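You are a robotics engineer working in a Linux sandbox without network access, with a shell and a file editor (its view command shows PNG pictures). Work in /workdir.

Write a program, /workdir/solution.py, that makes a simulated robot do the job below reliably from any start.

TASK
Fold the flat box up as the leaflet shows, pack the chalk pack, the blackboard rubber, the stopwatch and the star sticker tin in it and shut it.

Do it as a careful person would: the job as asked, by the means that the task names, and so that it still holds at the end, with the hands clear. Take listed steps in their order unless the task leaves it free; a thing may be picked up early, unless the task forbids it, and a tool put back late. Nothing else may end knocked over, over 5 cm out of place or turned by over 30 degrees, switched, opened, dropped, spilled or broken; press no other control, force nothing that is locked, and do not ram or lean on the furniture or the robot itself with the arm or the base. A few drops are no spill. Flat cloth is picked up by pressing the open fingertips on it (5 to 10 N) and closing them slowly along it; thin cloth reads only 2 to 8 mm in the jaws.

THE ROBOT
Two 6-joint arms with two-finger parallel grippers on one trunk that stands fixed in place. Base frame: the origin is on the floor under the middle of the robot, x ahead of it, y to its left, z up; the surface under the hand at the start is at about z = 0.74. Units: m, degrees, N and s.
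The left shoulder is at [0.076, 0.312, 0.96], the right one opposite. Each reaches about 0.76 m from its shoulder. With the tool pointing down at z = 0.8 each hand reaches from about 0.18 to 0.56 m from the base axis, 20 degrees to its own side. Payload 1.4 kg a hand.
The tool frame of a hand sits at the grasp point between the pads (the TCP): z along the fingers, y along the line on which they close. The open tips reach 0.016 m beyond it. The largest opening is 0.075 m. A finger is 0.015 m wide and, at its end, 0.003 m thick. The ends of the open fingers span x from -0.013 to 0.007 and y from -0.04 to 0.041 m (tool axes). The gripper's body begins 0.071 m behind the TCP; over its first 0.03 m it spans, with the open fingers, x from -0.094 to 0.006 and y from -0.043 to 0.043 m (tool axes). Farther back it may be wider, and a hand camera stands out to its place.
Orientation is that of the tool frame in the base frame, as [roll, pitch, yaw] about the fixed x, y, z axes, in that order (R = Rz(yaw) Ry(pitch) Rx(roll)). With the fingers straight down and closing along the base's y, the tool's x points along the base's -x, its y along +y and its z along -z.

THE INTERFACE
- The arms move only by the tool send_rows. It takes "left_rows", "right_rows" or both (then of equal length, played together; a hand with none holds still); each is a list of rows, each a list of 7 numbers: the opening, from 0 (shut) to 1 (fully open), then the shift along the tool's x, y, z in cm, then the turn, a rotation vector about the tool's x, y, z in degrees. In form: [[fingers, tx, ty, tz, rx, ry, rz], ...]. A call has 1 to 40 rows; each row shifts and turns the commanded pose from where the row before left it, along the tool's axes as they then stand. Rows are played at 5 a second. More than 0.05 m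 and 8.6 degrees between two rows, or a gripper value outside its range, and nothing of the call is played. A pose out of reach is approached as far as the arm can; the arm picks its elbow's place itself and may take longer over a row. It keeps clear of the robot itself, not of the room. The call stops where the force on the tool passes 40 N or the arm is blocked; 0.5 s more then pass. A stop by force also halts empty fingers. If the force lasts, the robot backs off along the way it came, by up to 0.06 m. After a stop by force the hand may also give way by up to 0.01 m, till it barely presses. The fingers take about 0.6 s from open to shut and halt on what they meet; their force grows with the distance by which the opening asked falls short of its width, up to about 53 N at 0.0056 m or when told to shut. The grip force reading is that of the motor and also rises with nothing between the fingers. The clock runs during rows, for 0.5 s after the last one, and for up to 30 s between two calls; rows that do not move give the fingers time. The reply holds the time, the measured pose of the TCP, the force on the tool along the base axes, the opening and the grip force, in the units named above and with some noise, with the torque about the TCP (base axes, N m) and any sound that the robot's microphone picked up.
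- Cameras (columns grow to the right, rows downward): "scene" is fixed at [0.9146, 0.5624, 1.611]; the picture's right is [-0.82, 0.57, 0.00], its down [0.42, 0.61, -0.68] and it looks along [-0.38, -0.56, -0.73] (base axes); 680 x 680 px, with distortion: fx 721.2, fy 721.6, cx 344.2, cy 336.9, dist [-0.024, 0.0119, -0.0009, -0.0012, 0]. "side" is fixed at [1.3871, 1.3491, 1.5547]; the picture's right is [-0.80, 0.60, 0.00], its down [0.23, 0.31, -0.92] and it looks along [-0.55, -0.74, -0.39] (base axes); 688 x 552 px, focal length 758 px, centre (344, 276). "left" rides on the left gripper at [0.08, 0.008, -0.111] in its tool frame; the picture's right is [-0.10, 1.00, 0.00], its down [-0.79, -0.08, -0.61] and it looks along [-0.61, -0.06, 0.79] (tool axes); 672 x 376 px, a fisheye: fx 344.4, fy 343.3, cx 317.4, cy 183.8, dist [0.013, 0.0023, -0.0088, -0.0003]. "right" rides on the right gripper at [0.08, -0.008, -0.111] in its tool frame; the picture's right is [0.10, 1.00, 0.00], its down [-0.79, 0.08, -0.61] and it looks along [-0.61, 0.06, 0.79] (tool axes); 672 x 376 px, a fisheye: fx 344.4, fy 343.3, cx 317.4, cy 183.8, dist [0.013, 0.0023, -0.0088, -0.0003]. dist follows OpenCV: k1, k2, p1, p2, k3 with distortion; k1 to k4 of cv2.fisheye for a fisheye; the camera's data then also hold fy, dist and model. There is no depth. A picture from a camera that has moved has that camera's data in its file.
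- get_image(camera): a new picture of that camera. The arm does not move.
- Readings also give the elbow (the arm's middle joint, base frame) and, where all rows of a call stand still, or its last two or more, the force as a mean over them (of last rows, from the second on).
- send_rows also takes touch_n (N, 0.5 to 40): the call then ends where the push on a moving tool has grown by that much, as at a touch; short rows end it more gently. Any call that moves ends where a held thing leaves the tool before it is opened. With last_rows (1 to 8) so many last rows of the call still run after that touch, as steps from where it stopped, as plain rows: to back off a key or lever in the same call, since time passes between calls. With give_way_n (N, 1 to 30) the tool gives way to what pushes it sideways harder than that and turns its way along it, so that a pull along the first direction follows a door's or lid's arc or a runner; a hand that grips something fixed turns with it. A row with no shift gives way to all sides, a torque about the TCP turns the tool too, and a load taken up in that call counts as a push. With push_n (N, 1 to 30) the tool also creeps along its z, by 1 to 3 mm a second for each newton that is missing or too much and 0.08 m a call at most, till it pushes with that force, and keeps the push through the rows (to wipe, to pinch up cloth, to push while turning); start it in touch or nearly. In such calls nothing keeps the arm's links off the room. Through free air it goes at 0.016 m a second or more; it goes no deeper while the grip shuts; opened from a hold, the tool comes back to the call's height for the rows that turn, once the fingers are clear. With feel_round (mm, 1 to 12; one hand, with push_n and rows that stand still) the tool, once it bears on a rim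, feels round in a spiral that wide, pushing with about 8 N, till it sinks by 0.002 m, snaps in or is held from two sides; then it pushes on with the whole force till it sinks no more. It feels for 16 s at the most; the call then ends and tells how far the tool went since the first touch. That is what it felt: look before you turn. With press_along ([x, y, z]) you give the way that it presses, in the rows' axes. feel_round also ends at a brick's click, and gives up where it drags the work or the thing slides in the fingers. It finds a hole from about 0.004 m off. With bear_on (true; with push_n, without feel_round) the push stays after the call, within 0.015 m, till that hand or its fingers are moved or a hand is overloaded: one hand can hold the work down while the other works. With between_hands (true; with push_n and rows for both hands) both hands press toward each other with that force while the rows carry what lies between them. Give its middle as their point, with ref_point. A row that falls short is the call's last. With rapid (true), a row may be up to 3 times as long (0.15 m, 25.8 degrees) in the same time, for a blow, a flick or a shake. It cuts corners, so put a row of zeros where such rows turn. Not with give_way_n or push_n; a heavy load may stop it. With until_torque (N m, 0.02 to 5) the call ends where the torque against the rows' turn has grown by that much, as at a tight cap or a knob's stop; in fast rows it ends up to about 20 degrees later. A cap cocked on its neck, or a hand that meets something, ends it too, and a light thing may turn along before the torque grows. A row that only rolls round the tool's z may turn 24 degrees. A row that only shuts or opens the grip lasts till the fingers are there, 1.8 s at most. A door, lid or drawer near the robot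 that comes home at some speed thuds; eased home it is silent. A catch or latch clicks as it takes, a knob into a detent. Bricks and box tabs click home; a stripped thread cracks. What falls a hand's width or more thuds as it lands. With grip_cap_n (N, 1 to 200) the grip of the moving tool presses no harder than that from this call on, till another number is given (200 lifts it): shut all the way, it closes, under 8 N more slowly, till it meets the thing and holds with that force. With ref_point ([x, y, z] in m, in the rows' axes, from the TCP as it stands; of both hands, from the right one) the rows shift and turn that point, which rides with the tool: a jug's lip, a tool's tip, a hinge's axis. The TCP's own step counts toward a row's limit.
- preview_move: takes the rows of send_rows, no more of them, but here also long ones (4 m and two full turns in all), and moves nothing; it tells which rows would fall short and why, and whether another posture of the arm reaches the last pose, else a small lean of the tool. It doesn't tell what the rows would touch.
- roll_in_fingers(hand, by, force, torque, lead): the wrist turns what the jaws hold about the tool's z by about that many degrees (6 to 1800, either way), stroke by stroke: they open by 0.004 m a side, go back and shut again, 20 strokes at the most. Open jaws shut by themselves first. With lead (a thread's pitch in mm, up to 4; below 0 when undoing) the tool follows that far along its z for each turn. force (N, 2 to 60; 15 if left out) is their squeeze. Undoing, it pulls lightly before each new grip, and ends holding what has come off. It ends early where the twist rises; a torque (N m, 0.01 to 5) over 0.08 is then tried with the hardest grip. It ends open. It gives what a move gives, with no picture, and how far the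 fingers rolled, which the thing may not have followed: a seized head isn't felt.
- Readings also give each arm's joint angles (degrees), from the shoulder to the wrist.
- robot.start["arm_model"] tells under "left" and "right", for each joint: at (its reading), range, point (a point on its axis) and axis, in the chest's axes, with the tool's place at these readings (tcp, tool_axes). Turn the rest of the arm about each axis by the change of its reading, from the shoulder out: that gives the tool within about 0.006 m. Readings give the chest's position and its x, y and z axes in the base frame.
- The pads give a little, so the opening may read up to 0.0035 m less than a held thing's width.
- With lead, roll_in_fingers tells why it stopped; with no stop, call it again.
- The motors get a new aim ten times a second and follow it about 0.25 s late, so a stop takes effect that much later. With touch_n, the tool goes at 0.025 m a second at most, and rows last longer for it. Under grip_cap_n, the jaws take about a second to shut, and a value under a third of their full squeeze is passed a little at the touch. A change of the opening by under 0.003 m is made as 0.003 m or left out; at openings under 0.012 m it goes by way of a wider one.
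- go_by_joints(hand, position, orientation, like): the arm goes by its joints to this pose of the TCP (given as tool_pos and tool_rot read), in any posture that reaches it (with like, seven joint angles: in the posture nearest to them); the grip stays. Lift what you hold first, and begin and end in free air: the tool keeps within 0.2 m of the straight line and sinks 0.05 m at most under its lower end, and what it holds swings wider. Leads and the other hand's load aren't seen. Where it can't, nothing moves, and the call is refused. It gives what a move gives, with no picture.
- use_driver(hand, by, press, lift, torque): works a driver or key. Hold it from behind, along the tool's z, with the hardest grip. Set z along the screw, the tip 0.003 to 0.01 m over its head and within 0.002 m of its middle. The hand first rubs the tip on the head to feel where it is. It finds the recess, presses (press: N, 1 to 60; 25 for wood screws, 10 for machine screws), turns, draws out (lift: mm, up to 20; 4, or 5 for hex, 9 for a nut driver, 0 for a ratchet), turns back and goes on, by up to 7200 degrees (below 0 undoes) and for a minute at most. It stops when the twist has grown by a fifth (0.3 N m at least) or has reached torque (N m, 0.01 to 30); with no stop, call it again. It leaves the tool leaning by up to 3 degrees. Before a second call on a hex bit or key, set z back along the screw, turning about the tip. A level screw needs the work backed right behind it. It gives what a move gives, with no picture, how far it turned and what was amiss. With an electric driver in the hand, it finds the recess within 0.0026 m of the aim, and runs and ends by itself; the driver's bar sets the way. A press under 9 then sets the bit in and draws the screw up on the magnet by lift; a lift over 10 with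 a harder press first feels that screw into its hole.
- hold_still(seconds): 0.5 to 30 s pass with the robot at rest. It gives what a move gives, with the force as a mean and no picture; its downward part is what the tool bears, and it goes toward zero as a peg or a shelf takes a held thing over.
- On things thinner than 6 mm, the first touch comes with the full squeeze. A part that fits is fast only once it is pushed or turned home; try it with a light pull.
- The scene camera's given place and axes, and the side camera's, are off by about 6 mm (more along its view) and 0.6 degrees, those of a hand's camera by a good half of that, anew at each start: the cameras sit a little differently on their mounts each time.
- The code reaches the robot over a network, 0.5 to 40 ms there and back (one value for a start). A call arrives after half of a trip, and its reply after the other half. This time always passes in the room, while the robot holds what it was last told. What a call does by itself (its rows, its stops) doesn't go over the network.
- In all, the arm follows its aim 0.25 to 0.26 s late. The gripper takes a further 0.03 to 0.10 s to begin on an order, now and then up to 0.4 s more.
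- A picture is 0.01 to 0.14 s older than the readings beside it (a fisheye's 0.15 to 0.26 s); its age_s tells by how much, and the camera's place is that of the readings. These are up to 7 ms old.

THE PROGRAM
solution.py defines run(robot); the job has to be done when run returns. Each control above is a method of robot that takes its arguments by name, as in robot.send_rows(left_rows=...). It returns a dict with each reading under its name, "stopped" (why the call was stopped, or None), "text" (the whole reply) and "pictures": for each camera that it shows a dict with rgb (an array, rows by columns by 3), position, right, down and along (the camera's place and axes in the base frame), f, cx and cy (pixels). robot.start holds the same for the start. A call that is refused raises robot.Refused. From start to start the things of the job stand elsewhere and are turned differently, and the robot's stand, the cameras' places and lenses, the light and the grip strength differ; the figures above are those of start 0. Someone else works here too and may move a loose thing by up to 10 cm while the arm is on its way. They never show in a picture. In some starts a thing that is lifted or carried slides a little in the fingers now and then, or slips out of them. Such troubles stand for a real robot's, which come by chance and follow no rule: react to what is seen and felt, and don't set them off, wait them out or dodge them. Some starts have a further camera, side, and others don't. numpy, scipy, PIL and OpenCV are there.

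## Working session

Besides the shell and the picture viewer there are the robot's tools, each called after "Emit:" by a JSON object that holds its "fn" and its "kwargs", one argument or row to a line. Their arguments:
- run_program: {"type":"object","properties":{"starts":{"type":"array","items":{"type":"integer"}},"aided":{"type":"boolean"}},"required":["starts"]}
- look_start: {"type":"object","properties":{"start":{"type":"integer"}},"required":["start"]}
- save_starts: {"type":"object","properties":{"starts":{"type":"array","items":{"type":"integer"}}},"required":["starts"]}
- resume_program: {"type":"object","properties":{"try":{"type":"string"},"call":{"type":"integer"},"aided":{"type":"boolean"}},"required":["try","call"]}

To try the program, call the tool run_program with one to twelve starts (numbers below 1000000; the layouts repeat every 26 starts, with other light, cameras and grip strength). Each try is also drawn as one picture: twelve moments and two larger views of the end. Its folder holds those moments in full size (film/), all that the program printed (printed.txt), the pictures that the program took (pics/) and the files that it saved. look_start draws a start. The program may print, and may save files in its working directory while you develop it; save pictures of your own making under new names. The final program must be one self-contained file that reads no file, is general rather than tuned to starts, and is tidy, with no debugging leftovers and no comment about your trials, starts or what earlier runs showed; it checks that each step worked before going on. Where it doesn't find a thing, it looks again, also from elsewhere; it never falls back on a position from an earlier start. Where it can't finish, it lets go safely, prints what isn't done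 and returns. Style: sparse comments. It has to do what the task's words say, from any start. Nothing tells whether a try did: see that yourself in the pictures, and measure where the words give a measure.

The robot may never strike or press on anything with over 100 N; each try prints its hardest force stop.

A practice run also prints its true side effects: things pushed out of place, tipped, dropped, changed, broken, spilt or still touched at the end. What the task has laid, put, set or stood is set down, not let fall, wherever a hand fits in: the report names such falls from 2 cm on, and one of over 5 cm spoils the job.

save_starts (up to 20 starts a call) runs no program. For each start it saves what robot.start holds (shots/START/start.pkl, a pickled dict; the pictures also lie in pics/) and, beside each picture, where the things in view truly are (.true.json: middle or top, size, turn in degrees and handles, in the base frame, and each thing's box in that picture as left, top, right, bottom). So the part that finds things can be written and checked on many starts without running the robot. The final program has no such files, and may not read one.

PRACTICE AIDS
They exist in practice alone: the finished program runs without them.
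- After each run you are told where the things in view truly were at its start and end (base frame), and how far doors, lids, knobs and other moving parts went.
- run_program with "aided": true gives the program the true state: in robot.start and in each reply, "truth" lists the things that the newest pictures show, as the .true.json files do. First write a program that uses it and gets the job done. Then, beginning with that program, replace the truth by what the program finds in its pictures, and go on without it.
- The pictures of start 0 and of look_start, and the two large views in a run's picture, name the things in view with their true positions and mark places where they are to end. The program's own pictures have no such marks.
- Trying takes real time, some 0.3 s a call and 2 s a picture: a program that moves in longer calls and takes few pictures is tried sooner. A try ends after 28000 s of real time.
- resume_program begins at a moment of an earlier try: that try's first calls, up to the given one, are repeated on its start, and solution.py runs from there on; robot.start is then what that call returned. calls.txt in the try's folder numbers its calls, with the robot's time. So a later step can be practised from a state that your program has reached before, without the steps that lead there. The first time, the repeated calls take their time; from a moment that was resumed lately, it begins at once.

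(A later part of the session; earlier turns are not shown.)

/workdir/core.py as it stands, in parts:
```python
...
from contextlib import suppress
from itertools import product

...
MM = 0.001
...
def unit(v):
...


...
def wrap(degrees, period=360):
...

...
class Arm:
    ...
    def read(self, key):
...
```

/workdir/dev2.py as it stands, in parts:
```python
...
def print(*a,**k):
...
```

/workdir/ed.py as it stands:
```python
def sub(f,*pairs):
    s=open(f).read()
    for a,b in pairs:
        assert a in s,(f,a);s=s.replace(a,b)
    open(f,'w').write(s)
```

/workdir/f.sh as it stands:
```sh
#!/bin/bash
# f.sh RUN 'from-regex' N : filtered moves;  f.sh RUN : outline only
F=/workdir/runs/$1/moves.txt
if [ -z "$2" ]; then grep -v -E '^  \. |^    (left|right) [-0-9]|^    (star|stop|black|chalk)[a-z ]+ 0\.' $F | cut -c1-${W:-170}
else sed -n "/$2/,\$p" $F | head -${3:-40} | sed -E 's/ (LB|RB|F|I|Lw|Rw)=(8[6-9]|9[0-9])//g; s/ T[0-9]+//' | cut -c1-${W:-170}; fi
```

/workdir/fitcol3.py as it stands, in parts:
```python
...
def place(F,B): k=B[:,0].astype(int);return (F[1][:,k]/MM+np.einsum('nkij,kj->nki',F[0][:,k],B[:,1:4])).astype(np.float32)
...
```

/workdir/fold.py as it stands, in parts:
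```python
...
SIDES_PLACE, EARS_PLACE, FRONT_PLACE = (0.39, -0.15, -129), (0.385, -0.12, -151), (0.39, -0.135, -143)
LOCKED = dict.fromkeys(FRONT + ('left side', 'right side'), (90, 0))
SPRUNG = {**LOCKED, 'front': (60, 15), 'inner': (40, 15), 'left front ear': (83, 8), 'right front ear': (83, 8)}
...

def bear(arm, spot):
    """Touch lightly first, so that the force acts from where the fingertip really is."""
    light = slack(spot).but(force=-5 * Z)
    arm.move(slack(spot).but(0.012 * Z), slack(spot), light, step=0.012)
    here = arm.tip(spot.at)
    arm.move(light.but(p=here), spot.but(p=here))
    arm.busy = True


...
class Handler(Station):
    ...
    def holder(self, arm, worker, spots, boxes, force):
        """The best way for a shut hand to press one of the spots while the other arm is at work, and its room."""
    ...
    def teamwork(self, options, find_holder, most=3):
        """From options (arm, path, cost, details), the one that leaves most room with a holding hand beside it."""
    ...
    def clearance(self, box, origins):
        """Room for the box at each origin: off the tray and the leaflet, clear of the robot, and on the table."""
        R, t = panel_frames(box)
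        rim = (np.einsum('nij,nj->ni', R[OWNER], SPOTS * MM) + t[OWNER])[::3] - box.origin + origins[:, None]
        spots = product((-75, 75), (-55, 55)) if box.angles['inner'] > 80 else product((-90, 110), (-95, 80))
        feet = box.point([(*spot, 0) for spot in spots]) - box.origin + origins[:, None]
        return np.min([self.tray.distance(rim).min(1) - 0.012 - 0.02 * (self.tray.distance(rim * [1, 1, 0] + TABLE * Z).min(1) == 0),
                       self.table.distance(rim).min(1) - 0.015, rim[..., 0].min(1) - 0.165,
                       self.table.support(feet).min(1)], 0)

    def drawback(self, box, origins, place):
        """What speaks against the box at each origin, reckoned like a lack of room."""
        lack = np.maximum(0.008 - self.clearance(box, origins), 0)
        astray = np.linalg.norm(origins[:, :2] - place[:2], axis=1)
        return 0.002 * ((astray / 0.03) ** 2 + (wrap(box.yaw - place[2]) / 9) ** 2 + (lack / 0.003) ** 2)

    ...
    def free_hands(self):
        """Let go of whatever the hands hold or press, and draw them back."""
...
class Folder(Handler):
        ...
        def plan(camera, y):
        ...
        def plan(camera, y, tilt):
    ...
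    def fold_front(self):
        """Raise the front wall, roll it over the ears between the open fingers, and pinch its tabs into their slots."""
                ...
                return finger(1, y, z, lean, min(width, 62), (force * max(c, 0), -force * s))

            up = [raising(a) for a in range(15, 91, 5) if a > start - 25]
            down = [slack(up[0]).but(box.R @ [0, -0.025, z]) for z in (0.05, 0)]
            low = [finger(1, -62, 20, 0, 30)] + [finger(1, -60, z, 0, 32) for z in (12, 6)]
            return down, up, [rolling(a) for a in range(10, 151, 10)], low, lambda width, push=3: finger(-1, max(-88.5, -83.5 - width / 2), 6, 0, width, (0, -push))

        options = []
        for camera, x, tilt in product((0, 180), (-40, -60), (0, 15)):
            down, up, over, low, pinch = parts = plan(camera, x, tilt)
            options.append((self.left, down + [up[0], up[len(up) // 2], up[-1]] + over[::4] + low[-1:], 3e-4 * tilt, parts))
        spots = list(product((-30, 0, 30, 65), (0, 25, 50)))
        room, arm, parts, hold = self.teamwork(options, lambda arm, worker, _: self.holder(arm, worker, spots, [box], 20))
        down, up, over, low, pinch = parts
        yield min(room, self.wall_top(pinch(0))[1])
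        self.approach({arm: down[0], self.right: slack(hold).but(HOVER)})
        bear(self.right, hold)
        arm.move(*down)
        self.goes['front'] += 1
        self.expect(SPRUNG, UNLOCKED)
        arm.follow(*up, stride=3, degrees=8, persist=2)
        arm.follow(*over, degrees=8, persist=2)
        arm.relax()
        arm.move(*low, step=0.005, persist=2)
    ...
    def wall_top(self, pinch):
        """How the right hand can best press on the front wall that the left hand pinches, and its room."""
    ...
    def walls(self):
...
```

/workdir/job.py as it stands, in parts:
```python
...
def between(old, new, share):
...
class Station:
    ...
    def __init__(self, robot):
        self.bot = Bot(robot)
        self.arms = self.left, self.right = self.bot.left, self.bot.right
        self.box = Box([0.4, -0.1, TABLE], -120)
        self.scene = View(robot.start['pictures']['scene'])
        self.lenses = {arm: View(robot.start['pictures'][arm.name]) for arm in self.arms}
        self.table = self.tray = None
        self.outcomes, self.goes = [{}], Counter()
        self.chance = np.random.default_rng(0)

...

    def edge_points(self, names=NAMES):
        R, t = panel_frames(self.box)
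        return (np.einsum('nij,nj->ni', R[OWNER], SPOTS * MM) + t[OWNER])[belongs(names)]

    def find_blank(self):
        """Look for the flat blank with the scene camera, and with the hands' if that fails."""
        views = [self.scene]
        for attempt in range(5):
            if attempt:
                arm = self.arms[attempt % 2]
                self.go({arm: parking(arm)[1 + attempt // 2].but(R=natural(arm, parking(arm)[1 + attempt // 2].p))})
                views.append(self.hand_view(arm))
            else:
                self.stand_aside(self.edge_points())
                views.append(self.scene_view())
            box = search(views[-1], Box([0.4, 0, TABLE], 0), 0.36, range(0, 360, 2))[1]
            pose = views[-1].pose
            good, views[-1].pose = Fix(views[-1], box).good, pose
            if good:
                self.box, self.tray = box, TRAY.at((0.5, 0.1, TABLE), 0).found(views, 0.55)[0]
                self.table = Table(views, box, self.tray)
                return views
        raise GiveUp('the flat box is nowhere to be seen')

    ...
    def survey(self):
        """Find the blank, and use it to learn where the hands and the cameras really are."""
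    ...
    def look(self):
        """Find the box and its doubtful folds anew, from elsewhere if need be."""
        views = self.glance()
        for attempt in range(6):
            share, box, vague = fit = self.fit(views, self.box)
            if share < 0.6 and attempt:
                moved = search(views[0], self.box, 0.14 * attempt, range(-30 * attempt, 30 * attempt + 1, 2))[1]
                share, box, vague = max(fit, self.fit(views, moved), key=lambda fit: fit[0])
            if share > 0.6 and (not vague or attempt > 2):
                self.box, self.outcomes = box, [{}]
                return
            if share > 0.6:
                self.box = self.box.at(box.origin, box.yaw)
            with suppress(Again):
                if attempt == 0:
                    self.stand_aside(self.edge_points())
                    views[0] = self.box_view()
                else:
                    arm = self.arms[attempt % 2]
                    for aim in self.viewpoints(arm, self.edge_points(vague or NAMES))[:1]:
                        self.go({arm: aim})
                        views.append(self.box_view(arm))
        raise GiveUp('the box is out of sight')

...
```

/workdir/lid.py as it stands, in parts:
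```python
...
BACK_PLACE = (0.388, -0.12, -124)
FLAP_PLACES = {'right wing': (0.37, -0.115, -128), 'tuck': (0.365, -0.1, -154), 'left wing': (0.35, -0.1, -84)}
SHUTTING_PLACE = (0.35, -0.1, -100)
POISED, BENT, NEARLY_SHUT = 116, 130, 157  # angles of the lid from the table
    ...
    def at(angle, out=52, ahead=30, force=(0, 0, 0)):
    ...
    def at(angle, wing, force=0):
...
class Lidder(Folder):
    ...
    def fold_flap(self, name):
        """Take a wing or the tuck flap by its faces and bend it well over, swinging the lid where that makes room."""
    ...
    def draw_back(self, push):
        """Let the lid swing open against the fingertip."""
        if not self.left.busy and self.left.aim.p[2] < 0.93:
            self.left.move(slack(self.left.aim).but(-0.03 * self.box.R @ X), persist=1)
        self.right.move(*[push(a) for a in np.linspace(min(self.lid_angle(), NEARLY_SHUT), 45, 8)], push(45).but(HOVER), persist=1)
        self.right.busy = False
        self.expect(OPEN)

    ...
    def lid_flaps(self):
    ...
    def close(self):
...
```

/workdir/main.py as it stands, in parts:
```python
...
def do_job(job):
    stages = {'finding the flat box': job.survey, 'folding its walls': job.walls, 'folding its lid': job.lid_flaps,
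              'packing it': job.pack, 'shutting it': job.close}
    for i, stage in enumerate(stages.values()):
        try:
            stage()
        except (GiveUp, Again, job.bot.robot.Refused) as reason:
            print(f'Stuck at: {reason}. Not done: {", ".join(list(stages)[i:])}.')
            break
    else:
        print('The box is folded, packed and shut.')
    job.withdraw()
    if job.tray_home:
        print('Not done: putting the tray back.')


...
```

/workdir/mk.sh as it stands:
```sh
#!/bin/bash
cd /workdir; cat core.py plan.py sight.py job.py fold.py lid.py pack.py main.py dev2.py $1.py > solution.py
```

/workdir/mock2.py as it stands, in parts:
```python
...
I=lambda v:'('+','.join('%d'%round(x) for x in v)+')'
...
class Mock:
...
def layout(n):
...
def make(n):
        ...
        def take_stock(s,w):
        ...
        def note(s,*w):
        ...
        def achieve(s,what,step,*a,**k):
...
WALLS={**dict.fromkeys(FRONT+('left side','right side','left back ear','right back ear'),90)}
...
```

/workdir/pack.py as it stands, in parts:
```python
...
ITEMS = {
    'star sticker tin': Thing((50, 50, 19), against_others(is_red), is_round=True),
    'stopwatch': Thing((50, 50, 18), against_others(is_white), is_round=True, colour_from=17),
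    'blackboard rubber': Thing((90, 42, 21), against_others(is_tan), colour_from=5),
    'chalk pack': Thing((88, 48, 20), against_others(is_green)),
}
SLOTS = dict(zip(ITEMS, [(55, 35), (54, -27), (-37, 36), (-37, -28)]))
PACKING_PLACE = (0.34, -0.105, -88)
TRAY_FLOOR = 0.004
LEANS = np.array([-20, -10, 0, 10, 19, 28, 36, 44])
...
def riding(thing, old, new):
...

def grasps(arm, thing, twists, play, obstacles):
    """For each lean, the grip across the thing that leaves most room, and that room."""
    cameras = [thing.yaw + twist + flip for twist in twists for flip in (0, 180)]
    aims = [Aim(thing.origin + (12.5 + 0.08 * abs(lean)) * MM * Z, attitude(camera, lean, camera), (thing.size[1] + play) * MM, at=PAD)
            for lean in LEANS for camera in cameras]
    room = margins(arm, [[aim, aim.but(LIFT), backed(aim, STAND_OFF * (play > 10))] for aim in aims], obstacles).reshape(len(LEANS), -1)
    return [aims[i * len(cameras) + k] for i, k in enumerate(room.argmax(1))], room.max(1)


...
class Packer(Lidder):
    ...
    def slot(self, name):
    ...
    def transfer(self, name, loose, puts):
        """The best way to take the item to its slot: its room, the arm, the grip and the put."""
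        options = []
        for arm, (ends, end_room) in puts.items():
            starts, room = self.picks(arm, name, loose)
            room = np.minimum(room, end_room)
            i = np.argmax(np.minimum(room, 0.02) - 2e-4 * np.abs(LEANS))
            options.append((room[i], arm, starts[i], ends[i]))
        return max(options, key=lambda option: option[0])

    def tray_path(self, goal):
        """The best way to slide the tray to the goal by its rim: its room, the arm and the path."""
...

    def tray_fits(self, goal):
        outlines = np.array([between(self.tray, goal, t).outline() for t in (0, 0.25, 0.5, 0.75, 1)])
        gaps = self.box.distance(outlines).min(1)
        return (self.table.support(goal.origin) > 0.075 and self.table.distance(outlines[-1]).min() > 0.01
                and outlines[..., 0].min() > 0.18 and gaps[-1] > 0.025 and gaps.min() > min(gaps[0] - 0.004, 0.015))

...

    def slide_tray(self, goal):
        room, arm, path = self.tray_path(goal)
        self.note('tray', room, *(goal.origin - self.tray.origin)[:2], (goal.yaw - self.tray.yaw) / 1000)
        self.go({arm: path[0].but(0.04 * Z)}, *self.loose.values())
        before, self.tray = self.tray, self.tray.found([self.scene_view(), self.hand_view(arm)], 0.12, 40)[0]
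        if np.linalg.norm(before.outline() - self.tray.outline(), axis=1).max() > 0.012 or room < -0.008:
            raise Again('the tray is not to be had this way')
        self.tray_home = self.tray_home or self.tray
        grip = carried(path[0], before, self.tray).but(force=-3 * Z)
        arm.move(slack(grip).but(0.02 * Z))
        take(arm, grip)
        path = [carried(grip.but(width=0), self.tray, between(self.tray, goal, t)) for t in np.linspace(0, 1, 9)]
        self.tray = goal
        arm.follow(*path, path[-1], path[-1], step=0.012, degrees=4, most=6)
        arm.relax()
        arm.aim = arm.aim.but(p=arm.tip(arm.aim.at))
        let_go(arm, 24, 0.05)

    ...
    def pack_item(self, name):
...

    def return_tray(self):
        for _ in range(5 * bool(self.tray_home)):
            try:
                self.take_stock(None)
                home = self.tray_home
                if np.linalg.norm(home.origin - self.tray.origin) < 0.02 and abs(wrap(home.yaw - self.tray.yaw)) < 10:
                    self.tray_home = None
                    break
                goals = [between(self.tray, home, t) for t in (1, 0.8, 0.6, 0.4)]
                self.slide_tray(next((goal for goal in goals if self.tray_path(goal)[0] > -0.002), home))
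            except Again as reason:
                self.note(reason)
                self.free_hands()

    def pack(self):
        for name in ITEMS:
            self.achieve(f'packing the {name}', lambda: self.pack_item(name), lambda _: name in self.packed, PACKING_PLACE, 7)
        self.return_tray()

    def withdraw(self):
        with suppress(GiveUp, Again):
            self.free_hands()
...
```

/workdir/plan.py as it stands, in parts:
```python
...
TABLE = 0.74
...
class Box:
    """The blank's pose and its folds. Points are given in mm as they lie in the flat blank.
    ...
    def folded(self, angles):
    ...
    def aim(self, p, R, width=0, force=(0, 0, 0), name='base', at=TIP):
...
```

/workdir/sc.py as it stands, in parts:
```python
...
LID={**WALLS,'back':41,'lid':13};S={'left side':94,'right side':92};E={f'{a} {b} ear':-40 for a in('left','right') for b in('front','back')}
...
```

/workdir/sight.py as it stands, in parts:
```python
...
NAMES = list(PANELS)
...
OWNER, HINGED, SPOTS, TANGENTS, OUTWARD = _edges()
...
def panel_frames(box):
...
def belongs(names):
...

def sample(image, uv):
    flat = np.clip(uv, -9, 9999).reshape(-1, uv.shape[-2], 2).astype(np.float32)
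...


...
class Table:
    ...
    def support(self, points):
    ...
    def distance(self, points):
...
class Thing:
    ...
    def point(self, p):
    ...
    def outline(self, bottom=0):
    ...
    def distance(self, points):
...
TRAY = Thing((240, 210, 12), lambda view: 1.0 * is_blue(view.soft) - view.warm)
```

```bash
cd /workdir && export OMP_NUM_THREADS=1 OPENBLAS_NUM_THREADS=1 && python - <<'E'
from ed import sub
import re
sub('lid.py',('SHUTTING_PLACE = (0.35, -0.1, -100)','SHUTTING_PLACE = (0.365, -0.12, -113)'),
("        if not self.left.busy and self.left.aim.p[2] < 0.93:\n","        if not self.left.busy:\n"))
sub('sight.py',('''def sample(image, uv):''','''def edge_points(box, names=NAMES):
    R, t = panel_frames(box)
    return (np.einsum('nij,nj->ni', R[OWNER], SPOTS * MM) + t[OWNER])[belongs(names)]


def sample(image, uv):'''))
sub('job.py',('''    def edge_points(self, names=NAMES):
        R, t = panel_frames(self.box)
        return (np.einsum('nij,nj->ni', R[OWNER], SPOTS * MM) + t[OWNER])[belongs(names)]

''',''),('self.edge_points(vague or NAMES)','edge_points(self.box, vague or NAMES)'),
("        self.table = self.tray = None\n","        self.table = self.tray = self.kept_free = None\n"))
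s=open('job.py').read().replace('self.edge_points()','edge_points(self.box)');open('job.py','w').write(s)
s=open('fold.py').read()
a=s.index('        R, t = panel_frames(box)\n        rim');b=s.index('    def drawback')
s=s[:a]+'''        moves = origins[:, None] - box.origin
        rim = edge_points(box)[::2] + moves
        spots = product((-75, 75), (-55, 55)) if box.angles['inner'] > 80 else product((-90, 110), (-95, 80))
        room = [tray_gap(self.tray, rim) - 0.012, self.table.distance(rim).min(1) - 0.015, rim[..., 0].min(1) - 0.165,
                self.table.support(box.point([(*spot, 0) for spot in spots]) + moves).min(1)]
        if self.kept_free:
            room.append(self.kept_free.distance(edge_points(box, ['base']) + moves).min(1))
        return np.min(room, 0)

'''+s[b:]
s=s.replace('''def bear(arm, spot):''','''def tray_gap(tray, points):
    """How far the points keep from the tray and from what may stand on it."""
    return tray.distance(points).min(-1) - 0.02 * (tray.distance(points * [1, 1, 0] + TABLE * Z).min(-1) == 0)


def bear(arm, spot):''')
open('fold.py','w').write(s)
E
cat > t1.py <<'E'
import sys;sys.argv=['','']
from mock2 import *
UP={'left side':90,'right side':90};LID={**WALLS,'back':33,'lid':5,'left wing':0,'right wing':76,'tuck':103}
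for n in range(26):
    box,tray,tb=layout(n);at=lambda p,a={}:Box([*p[:2],.74],p[2]).folded(a)
    bs=[box,between(box,at(SIDES_PLACE),.5),at(SIDES_PLACE),at(EARS_PLACE,UP),at(FRONT_PLACE,UP),at(BACK_PLACE,WALLS),at(FLAP_PLACES['left wing'],LID),at(PACKING_PLACE,{**LID,'left wing':72})]
    print(n,I([*tray.origin[:2]*1000,tray.yaw]),I([1000*tray_gap(tray,edge_points(b)) for b in bs]))
E
python t1.py; python sc.py lw ct tk rw
```

```text
0 (615,173,43) (146,125,108,110,139,124,45,91)
1 (587,-17,20) (96,12,-20,-20,-20,-20,-16,-11)
2 (613,85,-90) (49,33,13,48,53,36,18,20)
3 (583,176,-54) (67,82,92,111,133,113,37,78)
4 (627,205,-91) (47,87,115,116,135,144,61,101)
5 (594,32,45) (57,29,-20,11,28,-20,-17,-11)
6 (500,167,-93) (32,76,12,-20,14,43,13,49)
7 (604,184,77) (136,116,90,79,101,122,55,92)
8 (576,185,36) (146,114,84,95,118,108,29,67)
9 (612,75,45) (123,80,36,47,68,25,7,20)
10 (460,156,43) (26,6,-20,-20,14,27,-20,-17)
11 (509,113,1) (15,-20,-20,-20,-20,7,-20,-14)
12 (676,109,-33) (142,128,114,115,134,110,40,94)
13 (695,135,16) (169,134,104,153,155,111,91,100)
14 (558,118,47) (28,32,36,24,53,56,5,16)
15 (596,73,-9) (7,3,3,18,30,30,-7,-7)
16 (595,169,-1) (9,40,70,66,85,100,43,68)
17 (619,92,54) (63,64,56,53,72,47,10,28)
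18 (466,527,12) (96,219,353,309,328,386,369,401)
19 (659,198,-46) (72,121,171,172,201,158,109,138)
20 (647,-24,-78) (51,11,-20,36,24,-20,30,36)
21 (655,213,-48) (152,165,176,183,211,169,114,141)
22 (407,163,-56) (1,16,-20,-20,-20,3,-20,7)
23 (612,159,36) (96,92,86,109,131,106,37,77)
24 (445,177,17) (148,81,0,-20,-20,31,38,44)
25 (552,94,51) (22,16,21,4,27,38,-10,-3)
lw
  -70 |  20  14   1 -29 |  15  -6  10 -34 |  14   9 -39-129
  -85 |  20  14  -0 -47 |   4  13  14 -37 |   4  13  19 -59
 -100 |-120-121  -2 -15 |-237-248  -6  -1 |-376-392 -49 -86
 -115 |-374-406-449-502 |-520-552-595-648 |-677-708-751-803
 -130 |-641-694-757-830 |-800-852-915-988 |-968-1020-1083-1156
ct
 -120 | -20 -16  -1  -5 | -27 -15 -21 -42 | -89 -98-116-143
 -132 |  15  11   5  -2 |  -9 -14 -13  -8 | -39 -27 -24 -17
 -144 |  20  20  20  18 |  20  20  14   6 |   8   3  -6 -22
 -156 |  20  20  20  17 |  20  17  20  20 |  16  19  20  18
 -168 |  20  20  20  19 |  20  20  20  17 |  20  20  20  20
tk
 -120 |  20  20   6   1 |  20 -45  -5  -6 | -55 -33 -32 -99
 -132 |  20  20  18  19 |  18  20  20  20 |  20  20  20 -62
 -144 |  19  13   8   5 |  20  20  20  20 |  20  20  17  20
 -156 |  20  20  16   6 |  20  20  15  12 |  20  20  20  20
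 -168 |  20  20  12   6 |  20  20  20  20 |  20  20  20  20
rw
 -120 |  20  20   7 -21 |  20  18   4 -28 |  20  20   1 -56
 -132 |  20  20  20  19 |  20  20  20  20 |  13  20  20  20
 -144 |  15  20  17  20 |  13  20  20  20 |  -2  11  20  20
 -156 |  20  20  20  -2 |   4  13  19  20 |   4  10  16  20
 -168 | -43   3  -6  20 |  -0  12  20  20 |  14  19  20  13
```

```bash
cd /workdir && export OMP_NUM_THREADS=1 OPENBLAS_NUM_THREADS=1 && cat > sc3.py <<'E'
import sys;sys.argv=['','']
from mock2 import *
def f(a):
    yaw,B,L=a
    j=make(6);j.tray=TRAY.at((.9,.9,.74),0);j.table.inset[:]=1;j.table.clearance[:]=1;out=f'{B} {L}{yaw:5}'
    for x in(.32,.35,.38):
        out+=' |'
        for y in(-.01,-.04,-.07,-.1,-.13):
            j.box=Box([x,y,.74],yaw).folded({**WALLS,'back':B,'lid':L,'right wing':76,'tuck':103});out+=f'{1000*next(j.fold_flap("left wing")):4.0f}'
    return out
with Pool(2) as p: print(*p.map(f,[(y,*b) for b in((28,4),(36,6),(41,13)) for y in(-65,-75,-85,-92)]),sep='\n')
E
time python sc3.py; grep -h -A1 -E 'creasing the tuck|folding in the tuck|up the back' runs/082*/moves.txt | grep -c .; for r in 0 6 9 19; do ./f.sh 082_start$r | grep -E 'look.*B=' | grep -oE '(B|lid|tk|Lw|Rw)=[0-9]+/[0-9]+' | tr '\n' ' '; echo; done; ls pics v | head -40
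```

```text
28 4  -65 |  15  10  -6 -29 -32 |  17   7 -11 -41 -82 |  16   2 -19 -69-108
28 4  -75 |   5  13  13  -2 -42 |   7  14  17  -7 -70 |   7  14   3 -37 -94
28 4  -85 | -86   3  10   7  -5 |  -4   3   9   7   7 |  -3   3   9  15  -2
28 4  -92 |-118-118   2   8 -13 |-137-137   2   7  -1 |-234-234   1   7   6
36 6  -65 |  20  13  -3  -2 -16 |  20   8 -11  -7 -14 |  19   0   1 -25 -80
36 6  -75 |  15  19  13 -10  -8 |   7  20  13  -8 -47 |   8  15  19  -9 -78
36 6  -85 | -89   3  11   5  -1 |  -4   3  10  16 -41 |  -3   4  10  13 -16
36 6  -92 |-104-104   2  -2  -2 |-122-122   2   8   6 |-195-194   1   7  10
41 13  -65 |  17  12   8  -0 -16 |  20   7  13  -1 -21 |  20   5  19  -4 -16
41 13  -75 |  20  20  12  -2   8 |  20  20  19  -5  -9 |  20  20  18  16 -11
41 13  -85 |  -8  20  13   7  -2 |  -4   4  11  15   7 |  -3   4  11  17   8
41 13  -92 |-103 -80   3   9  -2 |-110-118   2   9  -2 |-154-141   2   8  10
35
B=90/90 B=91/91 B=44/1 lid=5/7 B=42/42 lid=5/5 Rw=77/76 B=38/42 lid=4/7 tk=77/75 B=36/56 lid=7/7 tk=104/104 B=34/32 lid=3/5 Lw=72/69 
B=92/90 B=90/90 B=43/1 lid=3/4 B=42/41 lid=2/4 Rw=76/75 B=33/32 lid=0/3 tk=78/80 B=34/33 lid=4/4 tk=104/104 B=28/28 lid=4/5 Lw=70/69 
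B=92/90 B=91/90 B=43/2 lid=6/7 B=44/41 lid=4/7 Rw=76/76 B=31/38 lid=6/6 tk=84/81 B=32/38 lid=9/10 tk=82/81 B=8/27 lid=32/38 tk=79/74 B=16/27 lid=32/38 tk=107/100 
B=91/90 B=91/90 lid=5/7 B=44/42 lid=2/5 Rw=75/75 B=38/36 lid=5/7 tk=80/79 B=38/36 lid=5/7 tk=107/104 B=37/36 lid=4/5 Lw=72/69 B=90/73 lid=90/25 tk=58/102 Lw=87/69 Rw=88/75 B=89/42 Lw=85/69 B=89/42 lid=94/19 Lw=86/69 B=40/42 lid=23/19 tk=98/102 Lw=74/69 Rw=73/75 B=92/90 lid=88/92 tk=67/103 Lw=87/88 Rw=88/88 
pics:

v:
a.png
b.png
guard.pkl
lay0.pkl
lay1.pkl
lay10.pkl
lay11.pkl
lay12.pkl
lay13.pkl
lay14.pkl
lay15.pkl
lay16.pkl
lay17.pkl
lay18.pkl
lay19.pkl
lay2.pkl
lay20.pkl
lay21.pkl
lay22.pkl
lay23.pkl
lay24.pkl
lay25.pkl
lay3.pkl
lay4.pkl
lay5.pkl
lay6.pkl
lay7.pkl
lay8.pkl
lay9.pkl
mock_a.txt
mos.npy
poses.pkl
sheet0.png
sheet1.png
sheet2.png
sheet3.png
sheet4.png
real	0m11.107s
user	0m20.880s
sys	0m0.160s
```

```bash
cd /workdir; python -c "
import cv2
im=cv2.imread('start0/pics/000_scene.png');print(im.shape)
cv2.imwrite('v/a.png',cv2.resize(im[20:330,20:330],None,fx=3,fy=3,interpolation=cv2.INTER_CUBIC))"
```

```text
(680, 680, 3)
```

```bash
cd /workdir && export OMP_NUM_THREADS=1 OPENBLAS_NUM_THREADS=1 && python - <<'E'
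from ed import sub
sub('core.py',('from itertools import product','from itertools import islice, product'))
sub('lid.py',("'left wing': (0.35, -0.1, -84)","'left wing': (0.362, -0.088, -82)"))
s=open('pack.py').read()
a=s.index('    def tray_fits(');b=s.index('    def slide_tray(')
s=s[:a]+'''    def tray_fits(self, goal, gap=0.025):
        stages = [between(self.tray, goal, t) for t in (0, 0.25, 0.5, 0.75, 1)]
        gaps = [tray_gap(stage, edge_points(self.box)) for stage in stages]
        return (self.table.support(goal.origin) > 0.075 and self.table.distance(goal.outline()).min() > 0.01
                and goal.outline()[:, 0].min() > 0.18 and gaps[-1] > gap and min(gaps) > min(gaps[0] - 0.004, 0.6 * gap))

    def tray_goals(self, near):
        """Places for the tray ever farther from a given one, each with a measure of how far."""
        for effort in np.linspace(0, 1.7, 3000) ** (1 / 3):
            x, y, turned = unit(self.chance.normal(size=3)) * effort * [0.25, 0.25, 110]
            yield effort, near.at(near.origin + [x, y, 0], near.yaw + turned)

    def handier_tray(self, wanted):
        """A place for the tray from which the wanted item, and as many others as may be, can be packed."""
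        names = sorted(self.loose, key=lambda name: name != wanted)
        puts = {name: {arm: self.puts(arm, name) for arm in self.arms} for name in names}
        puts = {name: {arm: put for arm, put in own.items() if put[1].max() > 0} for name, own in puts.items()}
        best, tried = (-np.inf, None), 0
        for effort, goal in self.tray_goals(self.tray):
            loose = {name: riding(thing, self.tray, goal) for name, thing in self.loose.items()}
            if best[0] > 0.014 * len(names) - 0.01 * effort or tried > 120:
                break
            if min(max(reach_to(arm, thing) for thing in loose.values()) for arm in self.arms) < 0.59 and self.tray_fits(goal):
                tried += 1
                rooms = np.array([self.transfer(name, loose, puts[name])[0] if puts[name] else -1 for name in names])
                score = np.clip(rooms, -0.004, 0.014).sum() + 3 * min(rooms[0] - 0.006, 0) - 0.01 * effort
                if score > best[0]:
                    best = max(best, (score + 3 * min(self.tray_path(goal)[0] - 0.008, 0), goal if effort else None), key=lambda b: b[0])
        return best[1]

    def tray_aside(self):
        """A place for the tray, if it stands where the box is to be folded."""
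        needed = np.concatenate([edge_points(box) for box in working_places(self.box)])
        if tray_gap(self.tray, needed) < 0.012:
            goals = ((effort, goal) for effort, goal in self.tray_goals(self.tray) if tray_gap(goal, needed) > 0.035 and self.tray_fits(goal))
            return max(islice(goals, 30), default=(0, None), key=lambda option: min(self.tray_path(option[1])[0], 0.012)
                       - 0.01 * option[0] - 0.03 * reach_to(self.left, option[1]))[1]

    def tray_back(self):
        """The next place for the tray on its way home, unless it is there."""
        home = self.tray_home
        if np.linalg.norm(home.origin - self.tray.origin) < 0.024 and abs(wrap(home.yaw - self.tray.yaw)) < 12:
            self.tray_home = None
            return None
        goals = [between(self.tray, home, t) for t in (1, 0.9, 0.8, 0.6, 0.4)] + [goal for _, goal in islice(self.tray_goals(home), 40)]
        return next((goal for goal in goals if self.tray_fits(goal, 0.004) and self.tray_path(goal)[0] > -0.002), None)

'''+s[b:]
a=s.index('    def return_tray(');b=s.index('    def withdraw(')
s=s[:a]+'''    def shift_tray(self, next_place):
        for _ in range(6):
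            try:
                self.take_stock(None)
                goal = next_place()
                if not goal:
                    return
                self.slide_tray(goal)
            except Again as reason:
                self.note(reason)
                self.free_hands()

    def prepare(self):
        self.survey()
        self.shift_tray(self.tray_aside)

    def pack(self):
        for name in ITEMS:
            self.achieve(f'packing the {name}', lambda: self.pack_item(name), lambda _: name in self.packed, PACKING_PLACE, 7)
        self.kept_free = self.tray_home

'''+s[b:]
open('pack.py','w').write(s)
sub('pack.py',("            self.return_tray()\n","            if self.tray_home:\n                self.shift_tray(self.tray_back)\n"),
("            room = np.minimum(room, end_room)\n","            room = np.min([room, end_room, np.interp(LEANS, [28, 36, 44], [1, 0.004, 0])], 0)\n"),
("def grasps(",'''def reach_to(arm, thing):
    return np.hypot(*(thing.origin - [0.06, 0.3 * arm.side, 0])[:2])


def working_places(blank):
    """The box as it will stand while it is folded."""
    def at(place, folds):
        return blank.at((*place[:2], TABLE), place[2]).folded(folds)

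    sides = {'left side': 90, 'right side': 90}
    return [between(blank, at(SIDES_PLACE, {}), 0.6), at(SIDES_PLACE, {}), at(EARS_PLACE, sides), at(FRONT_PLACE, sides),
            at(FLAP_PLACES['left wing'], {name: 90 for name in LOCKED} | {'back': 40, 'lid': 5, 'left back ear': 90})]


def grasps('''),
("PACKING_PLACE = (0.34, -0.105, -88)","PACKING_PLACE = (0.345, -0.1, -87)"))
sub('main.py',("job.survey","job.prepare"))
E
sed -i 's/^def track(v,box,d).*//' mock2.py
cat > t2.py <<'E'
o=j.tray;j.shift_tray(j.tray_aside);j.walls();j.lid_flaps();j.pack();j.close();j.withdraw();j.out+=f' home {j.tray_home is None} '+I([*(j.tray.origin-o.origin)[:2]*1000,j.tray.yaw-o.yaw])
E
(time python mock2.py "$(cat t2.py)" > v/mock_a.txt) 2>&1 | grep real; sed -E 's/\([0-9]+,-?[0-9]+,-?[0-9]+\) \|/ |/g; s/ \|[a-z]+ (1[0-9]|20|[5-9])\b//g' v/mock_a.txt | cut -c1-330
```

```text
real	8m51.010s
0: |fwc -8 |sst t(20,-61,15,-25) s(16,28) 12 |ps s(13,19) 12 |br b(14,10) 12 |cp c(10,0) 11(365,-120,-113) t(63,61,-15,25) home True (0,0,0) [907c 40e 37s]
1: t(23,7,187,-39) |sst s(16,28) 12 |ps s(12,0) 12 |br t(53,-99,-6,9) b(14,10) 12 |cp c(12,10) 11(355,-130,-113) t(28,37,-72,12) t(35,63,-68,11) t(44,-6,-36,6) home True (1,4,-1) [997c 40e 36s]
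2: t(18,4,74,13) |sst s(16,28) 12 |ps s(12,0) 12 |br t(43,-106,59,1) b(17,0) 12 |cp c(10,0) 11(365,-120,-113) t(54,102,-133,-14) home True (0,0,0) [933c 43e 39s]
3: |fw 3 |sst s(16,28) 12 |ps s(12,0) 12 |br t(65,-91,11,33) b(14,10) 12 |cp c(12,10) 11(365,-120,-113) t(70,91,-11,-33) home True (0,0,0) [893c 42e 33s]
4: |fwc 4 |sst s(16,28) 12 |ps t(18,-54,55,27) s(13,28) 12 |br b(17,0) 12 |cp c(12,19) 11(365,-120,-113) t(59,54,-55,-27) home True (0,0,0) [903c 49e 41s]
5: t(18,32,104,-13) |sst t(16,-116,82,18) s(16,28) 12 |ps s(12,0) 12 |br b(17,0) 12 |cp c(10,0) 11(365,-120,-113) t(52,84,-186,-5) home True (0,0,0) [933c 41e 38s]
6: t(25,-11,61,-7) |sst s(16,28) 12 |ps s(12,0) 12 |br b(17,0) 12 |cp c(10,0) 11(365,-120,-113) t(71,11,-61,7) home True (0,0,0) [937c 43e 40s]
7: |sst t(19,-50,52,-21) s(16,28) 12 |ps s(12,0) 12 |br b(15,0) 12 |cp c(10,0) 11(365,-120,-113) t(42,50,-52,21) home True (0,0,0) [917c 59e 47s]
8: |fwc 3 |sst s(16,28) 12 |ps s(13,19) 12 |br b(12,19) 12 |cp c(10,0) 11(365,-120,-113) home True (0,0,0) [851c 135e 56s]
9: t(17,19,70,0) |rfec 1 |fw 4 |sst s(0,44) 7 |ps !no room to take the stopwatch !no room to take the stopwatchc t(18,-65,-15,-50) s(17,28) 15 |br b(14,10) 11 |cp c(10,0) 11(365,-120,-113) t(48,46,-56,50) home True (0,0,0) [951c 49e 41s]
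10: t(22,4,74,13) |sst s(16,28) 12 |ps s(12,0) 12 |br b(17,0) 12 |cp c(10,0) 11(365,-120,-113) t(47,-4,-74,-13) home True (0,0,0) [901c 41e 34s]
11: t(22,-46,106,-14) |sst s(16,28) 12 |ps s(13,28) 12 |br b(17,0) 12 |cp c(10,0) 11(365,-120,-113) t(71,46,-106,14) home True (0,0,0) [931c 52e 37s]
12: |sst t(10,-124,58,22) s(16,28) 12 |ps s(13,28) 12 |br b(17,0) 12 |cp c(10,0) 11(365,-120,-113) t(38,124,-58,-22) home True (0,0,0) [905c 39e 33s]
13: |sst t(13,-127,60,-18) s(16,28) 12 |ps s(13,28) 12 |br b(17,0) 12 |cp c(10,0) 11(365,-120,-113) t(45,127,-60,18) home True (0,0,0) [921c 44e 44s]
14: t(20,-46,106,-14) |fwc !no room for the armsc 12 |sst s(16,28) 12 |ps s(12,0) 12 |br b(17,0) 12 |cp c(10,0) 11(365,-120,-113) t(71,46,-106,14) home True (0,0,0) [905c 52e 42s]
15: t(21,80,-4,-9) |fwc 4 |sst !no room to take the star sticker tin !no room to take the star sticker tinc t(13,-164,92,-1) s(16,28) 12 |ps s(13,19) 12 |br b(17,0) 12 |cp c(10,0) 11(365,-120,-113) t(42,84,-89,10) home True (0,0,0) [965c 64e 54s]
16: |fwc 4 |sst t(16,-40,11,6) s(16,28) 12 |ps s(13,28) 12 |br b(14,10) 12 |cp c(10,0) 11(365,-120,-113) t(71,40,-11,-6) home True (0,0,0) [933c 50e 46s]
17: t(20,46,41,18) |sst t(14,-103,18,86) s(16,28) 12 |ps s(12,0) 12 |br b(11,28) 12 |cp c(11,28) 11(365,-120,-113) t(18,56,-59,-104) home True (0,0,0) [933c 40e 39s]
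18: |sst s(16,28) 12 |ps s(13,19) 12 |br b(17,0) 12 |cp c(10,0) 11(365,-120,-113) home True (0,0,0) [905c 66e 41s]
19: |sst s(16,28) 7 |ps s(13,19) 12 |br t(26,-104,-4,36) b(12,19) 11 |cp c(11,28) 11(365,-120,-113) t(18,104,4,-36) home True (0,0,0) [885c 38e 29s]
20: t(28,48,35,40) |sst t(-16,-167,161,-2) !the tray is not to be had this way t(-16,-154,171,-2) !the tray is not to be had this wayc t(-16,-157,147,3) !the tray is not to be had this way t(-16,-174,149,16) !the tray is not to be had this way s(0,44) 12 |ps s(-7,44) 12 |br !no room to take the blackboard rubber !no room to take
21: |sst t(17,-102,5,1) s(16,28) 12 |ps s(13,28) 12 |br b(17,0) 12 |cp c(12,10) 11(365,-120,-113) t(51,102,-5,-1) home True (0,0,0) [889c 38e 37s]
22: t(22,-43,90,-18) |sst s(16,28) 12 |ps s(12,0) 12 |br b(17,0) 12 |cp c(10,0) 11(365,-120,-113) t(71,43,-90,18) home True (0,0,0) [937c 43e 41s]
23: |sst t(14,-51,2,-39) s(16,28) 12 |ps s(13,28) 12 |br b(14,10) 12 |cp c(10,0) 11(365,-120,-113) t(23,51,-2,39) home True (0,0,0) [907c 39e 34s]
24: t(20,-77,70,5) |sst s(16,28) 12 |ps s(12,0) 12 |br b(17,0) 12 |cp c(10,0) 11(365,-120,-113) t(57,77,-70,-5) home True (0,0,0) [923c 43e 41s]
25: t(24,70,52,-3) |sst s(16,28) 12 |ps t(27,-69,38,-51) s(12,0) 12 |br b(12,19) 12 |cp c(11,28) 11(365,-120,-113) t(25,-1,-90,54) home True (0,0,0) [961c 44e 44s]
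```

```bash
cd /workdir && export OMP_NUM_THREADS=1 OPENBLAS_NUM_THREADS=1; grep -E '^(0|3|8|14|20):' v/mock_a.txt | sed -E 's/\|bw.*\|sst/.../' | cut -c1-330; python sc.py ff
```

```text
0: |lbd 14(380,-140,-129) |rs 14 |ls 17 |rfec 20(385,-120,-151) |lfe 17 |rbe 20 |lbe 20 |fw 16 |fwc -8(384,-107,-143) ... t(20,-61,15,-25) s(16,28) 12 |ps s(13,19) 12 |br b(14,10) 12 |cp c(10,0) 11 |slc 17(365,-120,-113) t(63,61,-15,25) home True (0,0,0) [907c 40e 37s]
3: |lbd 15(379,-121,-128) |rs 12 |ls 19 |rfec 20(385,-120,-151) |lfe 17 |rbe 20 |lbe 20 |fw 16 |fw 3(378,-107,-151) ... s(16,28) 12 |ps s(12,0) 12 |br t(65,-91,11,33) b(14,10) 12 |cp c(12,10) 11 |slc 17(365,-120,-113) t(70,91,-11,-33) home True (0,0,0) [893c 42e 33s]
8: |lbd 17(371,-84,-124) |rs 11 |lsc 9(370,-90,-138) |rfec 20(375,-120,-154) |lfe 19 |rbe 20 |lbe 20 |fw 7 |fwc 3(384,-101,-158) ... s(16,28) 12 |ps s(13,19) 12 |br b(12,19) 12 |cp c(10,0) 11 |slc 17(365,-120,-113) home True (0,0,0) [851c 135e 56s]
14: t(20,-46,106,-14) |lbd 19(380,-140,-129) |rs 14 |ls 17 |rfec 20(385,-120,-151) |lfe 20 |rbe 20 |lbe 20 |fw 16 |fwc !no room for the armsc 12(407,-112,-134) ... s(16,28) 12 |ps s(12,0) 12 |br b(17,0) 12 |cp c(10,0) 11 |slc 17(365,-120,-113) t(71,46,-106,14) home True (0,0,0) [905c 52e 42s]
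20: t(28,48,35,40) |lbdd 17(390,-150,-129) |rs 20 |ls 19 |rfec 20(385,-120,-151) |lfe 17 |rbe 20 |lbe 20 |fw 16 |fwc 7(384,-107,-143) ... t(-16,-167,161,-2) !the tray is not to be had this way t(-16,-154,171,-2) !the tray is not to be had this wayc t(-16,-157,147,3) !the tray is not to be had this way t(-16,-174,149,16) !the tra
ff
 -120 | -30 -30 -25 -25 | -30 -17  -5   5 |  -8  -5   3  10
 -132 | -20 -18 -15  -3 |  -1   1   7   8 |  12  12   9   9
 -144 |  -7  -2  -2  -1 |   3   6   8   4 |   7   7   8  12
 -156 |  -9  -8  -7  -2 |   0   3   3   3 |   8   9   9  -2
 -168 |  -3  -3  -4  -7 |   1  -3  -2 -26 |   8   6 -46 -33
```

```bash
cd /workdir && export OMP_NUM_THREADS=1 OPENBLAS_NUM_THREADS=1 && cat > t3.py <<'E'
import sys;sys.argv=['','']
from mock2 import *
S={'left side':90,'right side':90,'left front ear':82,'right front ear':82,'left back ear':90,'right back ear':90,'front':22}
for n,p in((0,(.384,-.107,-143)),(0,(.39,-.135,-143)),(3,(.378,-.107,-151)),(14,(.39,-.135,-143)),(14,(.407,-.112,-134)),(8,(.384,-.101,-158))):
    j=make(n);j.box=Box([*p[:2],.74],p[2]).folded(S);j.note=lambda *w:print('   ',w[0],I(1000*np.array(w[1:])),end='')
    wt=j.wall_top;j.wall_top=lambda a:(r:=wt(a),print(' top',round(1000*r[1]),end=''))[0]
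    print(n,p,round(1000*next(j.fold_front())),'clear',round(1000*j.clearance(j.box,j.box.origin[None])[0]))
E
python t3.py
```

```text
    left (20,25,4) top 50 (0.384, -0.107, -143) 5 clear 35
    left (18,19,0) top 60 (0.39, -0.135, -143) 6 clear 10
    left (20,23,0) top 13 (0.378, -0.107, -151) 1 clear 20
    left (18,19,0) top 614 (0.39, -0.135, -143) 6 clear 11
    left (18,25,4) top 1214 (0.407, -0.112, -134) 12 clear 15
    left (20,19,0)    left (20,19,0) top 28 (0.384, -0.101, -158) 2 clear 20
```

```bash
cd /workdir && export OMP_NUM_THREADS=1 OPENBLAS_NUM_THREADS=1 && python - <<'E'
from ed import sub
sub('fold.py',('''        for camera, x, tilt in product((0, 180), (-40, -60), (0, 15)):
            down, up, over, low, pinch = parts = plan(camera, x, tilt)
            options.append((self.left, down + [up[0], up[len(up) // 2], up[-1]] + over[::4] + low[-1:], 3e-4 * tilt, parts))
''','''        for camera in (0, 180):
            top_room = self.wall_top(plan(camera, 0, 0)[-1](0))[1] + 0.004
            for x, tilt in product((-40, -60), (0, 15)):
                down, up, over, low, pinch = parts = plan(camera, x, tilt)
                path = down + [up[0], up[len(up) // 2], up[-1]] + over[::4] + low[-1:]
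                options.append((self.left, path, 3e-4 * tilt - 2 * min(top_room, 0.01), (parts, top_room)))
'''),('''        room, arm, parts, hold = self.teamwork(options, lambda arm, worker, _: self.holder(arm, worker, spots, [box], 20))
        down, up, over, low, pinch = parts
        yield min(room, self.wall_top(pinch(0))[1])
''','''        room, arm, (parts, top_room), hold = self.teamwork(options, lambda arm, worker, _: self.holder(arm, worker, spots, [box], 20))
        yield min(room, top_room)
        down, up, over, low, pinch = parts
'''))
sub('pack.py',('''            return max(islice(goals, 30), default=(0, None), key=lambda option: min(self.tray_path(option[1])[0], 0.012)
                       - 0.01 * option[0] - 0.03 * reach_to(self.left, option[1]))[1]
''','''            handy = sorted(islice(goals, 150), key=lambda option: option[0] + 12 * max(reach_to(self.left, option[1]) - 0.5, 0))
            return max((goal for _, goal in handy[:25]), key=lambda goal: min(self.tray_path(goal)[0], 0.01), default=None)
'''))
E
python t3.py
(time python mock2.py "$(cat t2.py)" 0 9 14 15 17 20 25 1 > v/mock_a.txt) 2>&1 | grep real; sed -E 's/\([0-9]+,-?[0-9]+,-?[0-9]+\) \|/ |/g; s/ \|[a-z]+ (1[0-9]|20|[5-9])\b//g' v/mock_a.txt | cut -c1-330
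```

```text
 top 5 top -9    left (20,25,-13)0 (0.384, -0.107, -143) 9 clear 35
 top 6 top -10    left (18,19,-20)0 (0.39, -0.135, -143) 10 clear 10
 top 1 top -15    left (20,23,-10)3 (0.378, -0.107, -151) 5 clear 20
 top 6 top -10    left (18,19,-20)14 (0.39, -0.135, -143) 10 clear 11
 top 12 top -2    left (18,25,-16)14 (0.407, -0.112, -134) 16 clear 15
 top 2 top -17    left (20,19,-11)    left (20,19,-11)8 (0.384, -0.101, -158) 6 clear 20
real	2m29.432s
0: |sst t(19,-64,17,-6) s(16,28) 12 |ps s(12,0) 12 |br b(14,10) 12 |cp c(10,0) 11(365,-120,-113) t(63,64,-17,6) home True (0,0,0) [905c 38e 34s]
9: t(17,19,70,0) |sst s(0,44) 7 |ps t(17,-11,2,-12) !no room to take the stopwatch !no room to take the stopwatchc !no room to take the stopwatch !no room to take the stopwatch !no room to take the stopwatchc !no room to take the stopwatch 15(365,-100,-87) GIVEUP packing the stopwatch [801c 43e 38s]
14: t(20,-9,92,-30) |sst s(16,28) 12 |ps s(13,19) 12 |br b(17,0) 12 |cp c(10,0) 11(365,-120,-113) t(71,9,-92,30) home True (0,0,0) [901c 37e 30s]
15: t(21,87,28,-10) |sst t(-20,-192,84,-7) !the tray is not to be had this way !no room to take the star sticker tinc t(-6,-175,83,-17) s(16,28) 12 |ps s(13,28) 12 |br b(17,0) 12 |cp c(10,0) 11(365,-120,-113) t(35,88,-111,27) home True (0,0,0) [971c 48e 40s]
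17: t(19,-49,79,90) |sst s(16,28) 12 |ps s(12,0) 12 |br t(26,-16,-20,12) b(11,28) 12 |cp c(6,28) 11(365,-120,-113) t(19,64,-59,-102) home True (0,0,0) [931c 38e 34s]
20: t(28,-48,188,49) |sst s(16,28) 12 |ps s(12,0) 12 |br t(37,-63,-2,15) b(12,19) 12 |cp c(12,19) 11(365,-120,-113) t(18,111,-186,-64) home True (0,0,0) [947c 40e 35s]
25: t(24,34,110,-67) |sst s(16,28) 12 |ps s(12,0) 12 |br b(10,28) 12 |cp c(11,28) 11(365,-120,-113) t(25,-34,-110,67) home True (0,0,0) [935c 41e 36s]
1: t(23,7,187,-39) |sst s(16,28) 12 |ps s(12,0) 12 |br t(44,-92,32,-16) b(14,10) 12 |cp c(12,19) 11(355,-130,-113) t(30,51,-131,33) t(38,72,-75,23) t(26,-34,-11,-1) home True (4,1,0) [985c 38e 37s]
```

```bash
cd /workdir && export OMP_NUM_THREADS=1 OPENBLAS_NUM_THREADS=1 && cat > sc3.py <<'E'
import sys;sys.argv=['','']
from mock2 import *
def f(yaw):
    j=make(6);out=f'{yaw:5}'
    for x in(.32,.35,.38):
        out+=' |'
        for y in(-.04,-.08,-.12,-.16):
            j.box=Box([x,y,.74],yaw).folded({**WALLS,'back':33,'lid':5,'left wing':72,'right wing':76,'tuck':103});j.packed={};r=[]
            for name in ITEMS:
                r.append(j.puts(j.left,name)[1]);j.packed[name]=j.slot(name)
            r=np.array(r);out+=f'{1000*r[:,4:6].max(1).min():4.0f}/{1000*r[:,2:4].max(1).min():<3.0f}'
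    return out
with Pool(2) as p: print(*p.map(f,(-75,-87,-100,-113,-125)),sep='\n')
E
time python sc3.py
```

```text
  -75 |  12/9    12/3    12/-35  10/-108 |  12/9    12/-4   12/-79 -26/-155 |  12/3    12/-51  12/-113 -79/-212
  -87 |  12/9    12/3    12/-50  11/-111 |  12/9    12/-8   12/-71 -36/-163 |  12/3    12/-46  12/-111 -86/-218
 -100 |  12/9    12/8    12/-37  12/-117 |  12/9    12/-8   12/-74 -30/-159 |  12/8    12/-49  12/-108 -80/-212
 -113 |  12/9    12/8    12/-35  12/-102 |  12/9    12/2    12/-62  -9/-148 |  12/8    12/-38  11/-95 -69/-198
 -125 |  12/9    12/9    12/-32  -4/-91 |  12/9    12/8    11/-50 -83/-127 |  12/9    11/-16 -69/-88-153/-180
real	0m2.840s
user	0m3.909s
sys	0m0.180s
```

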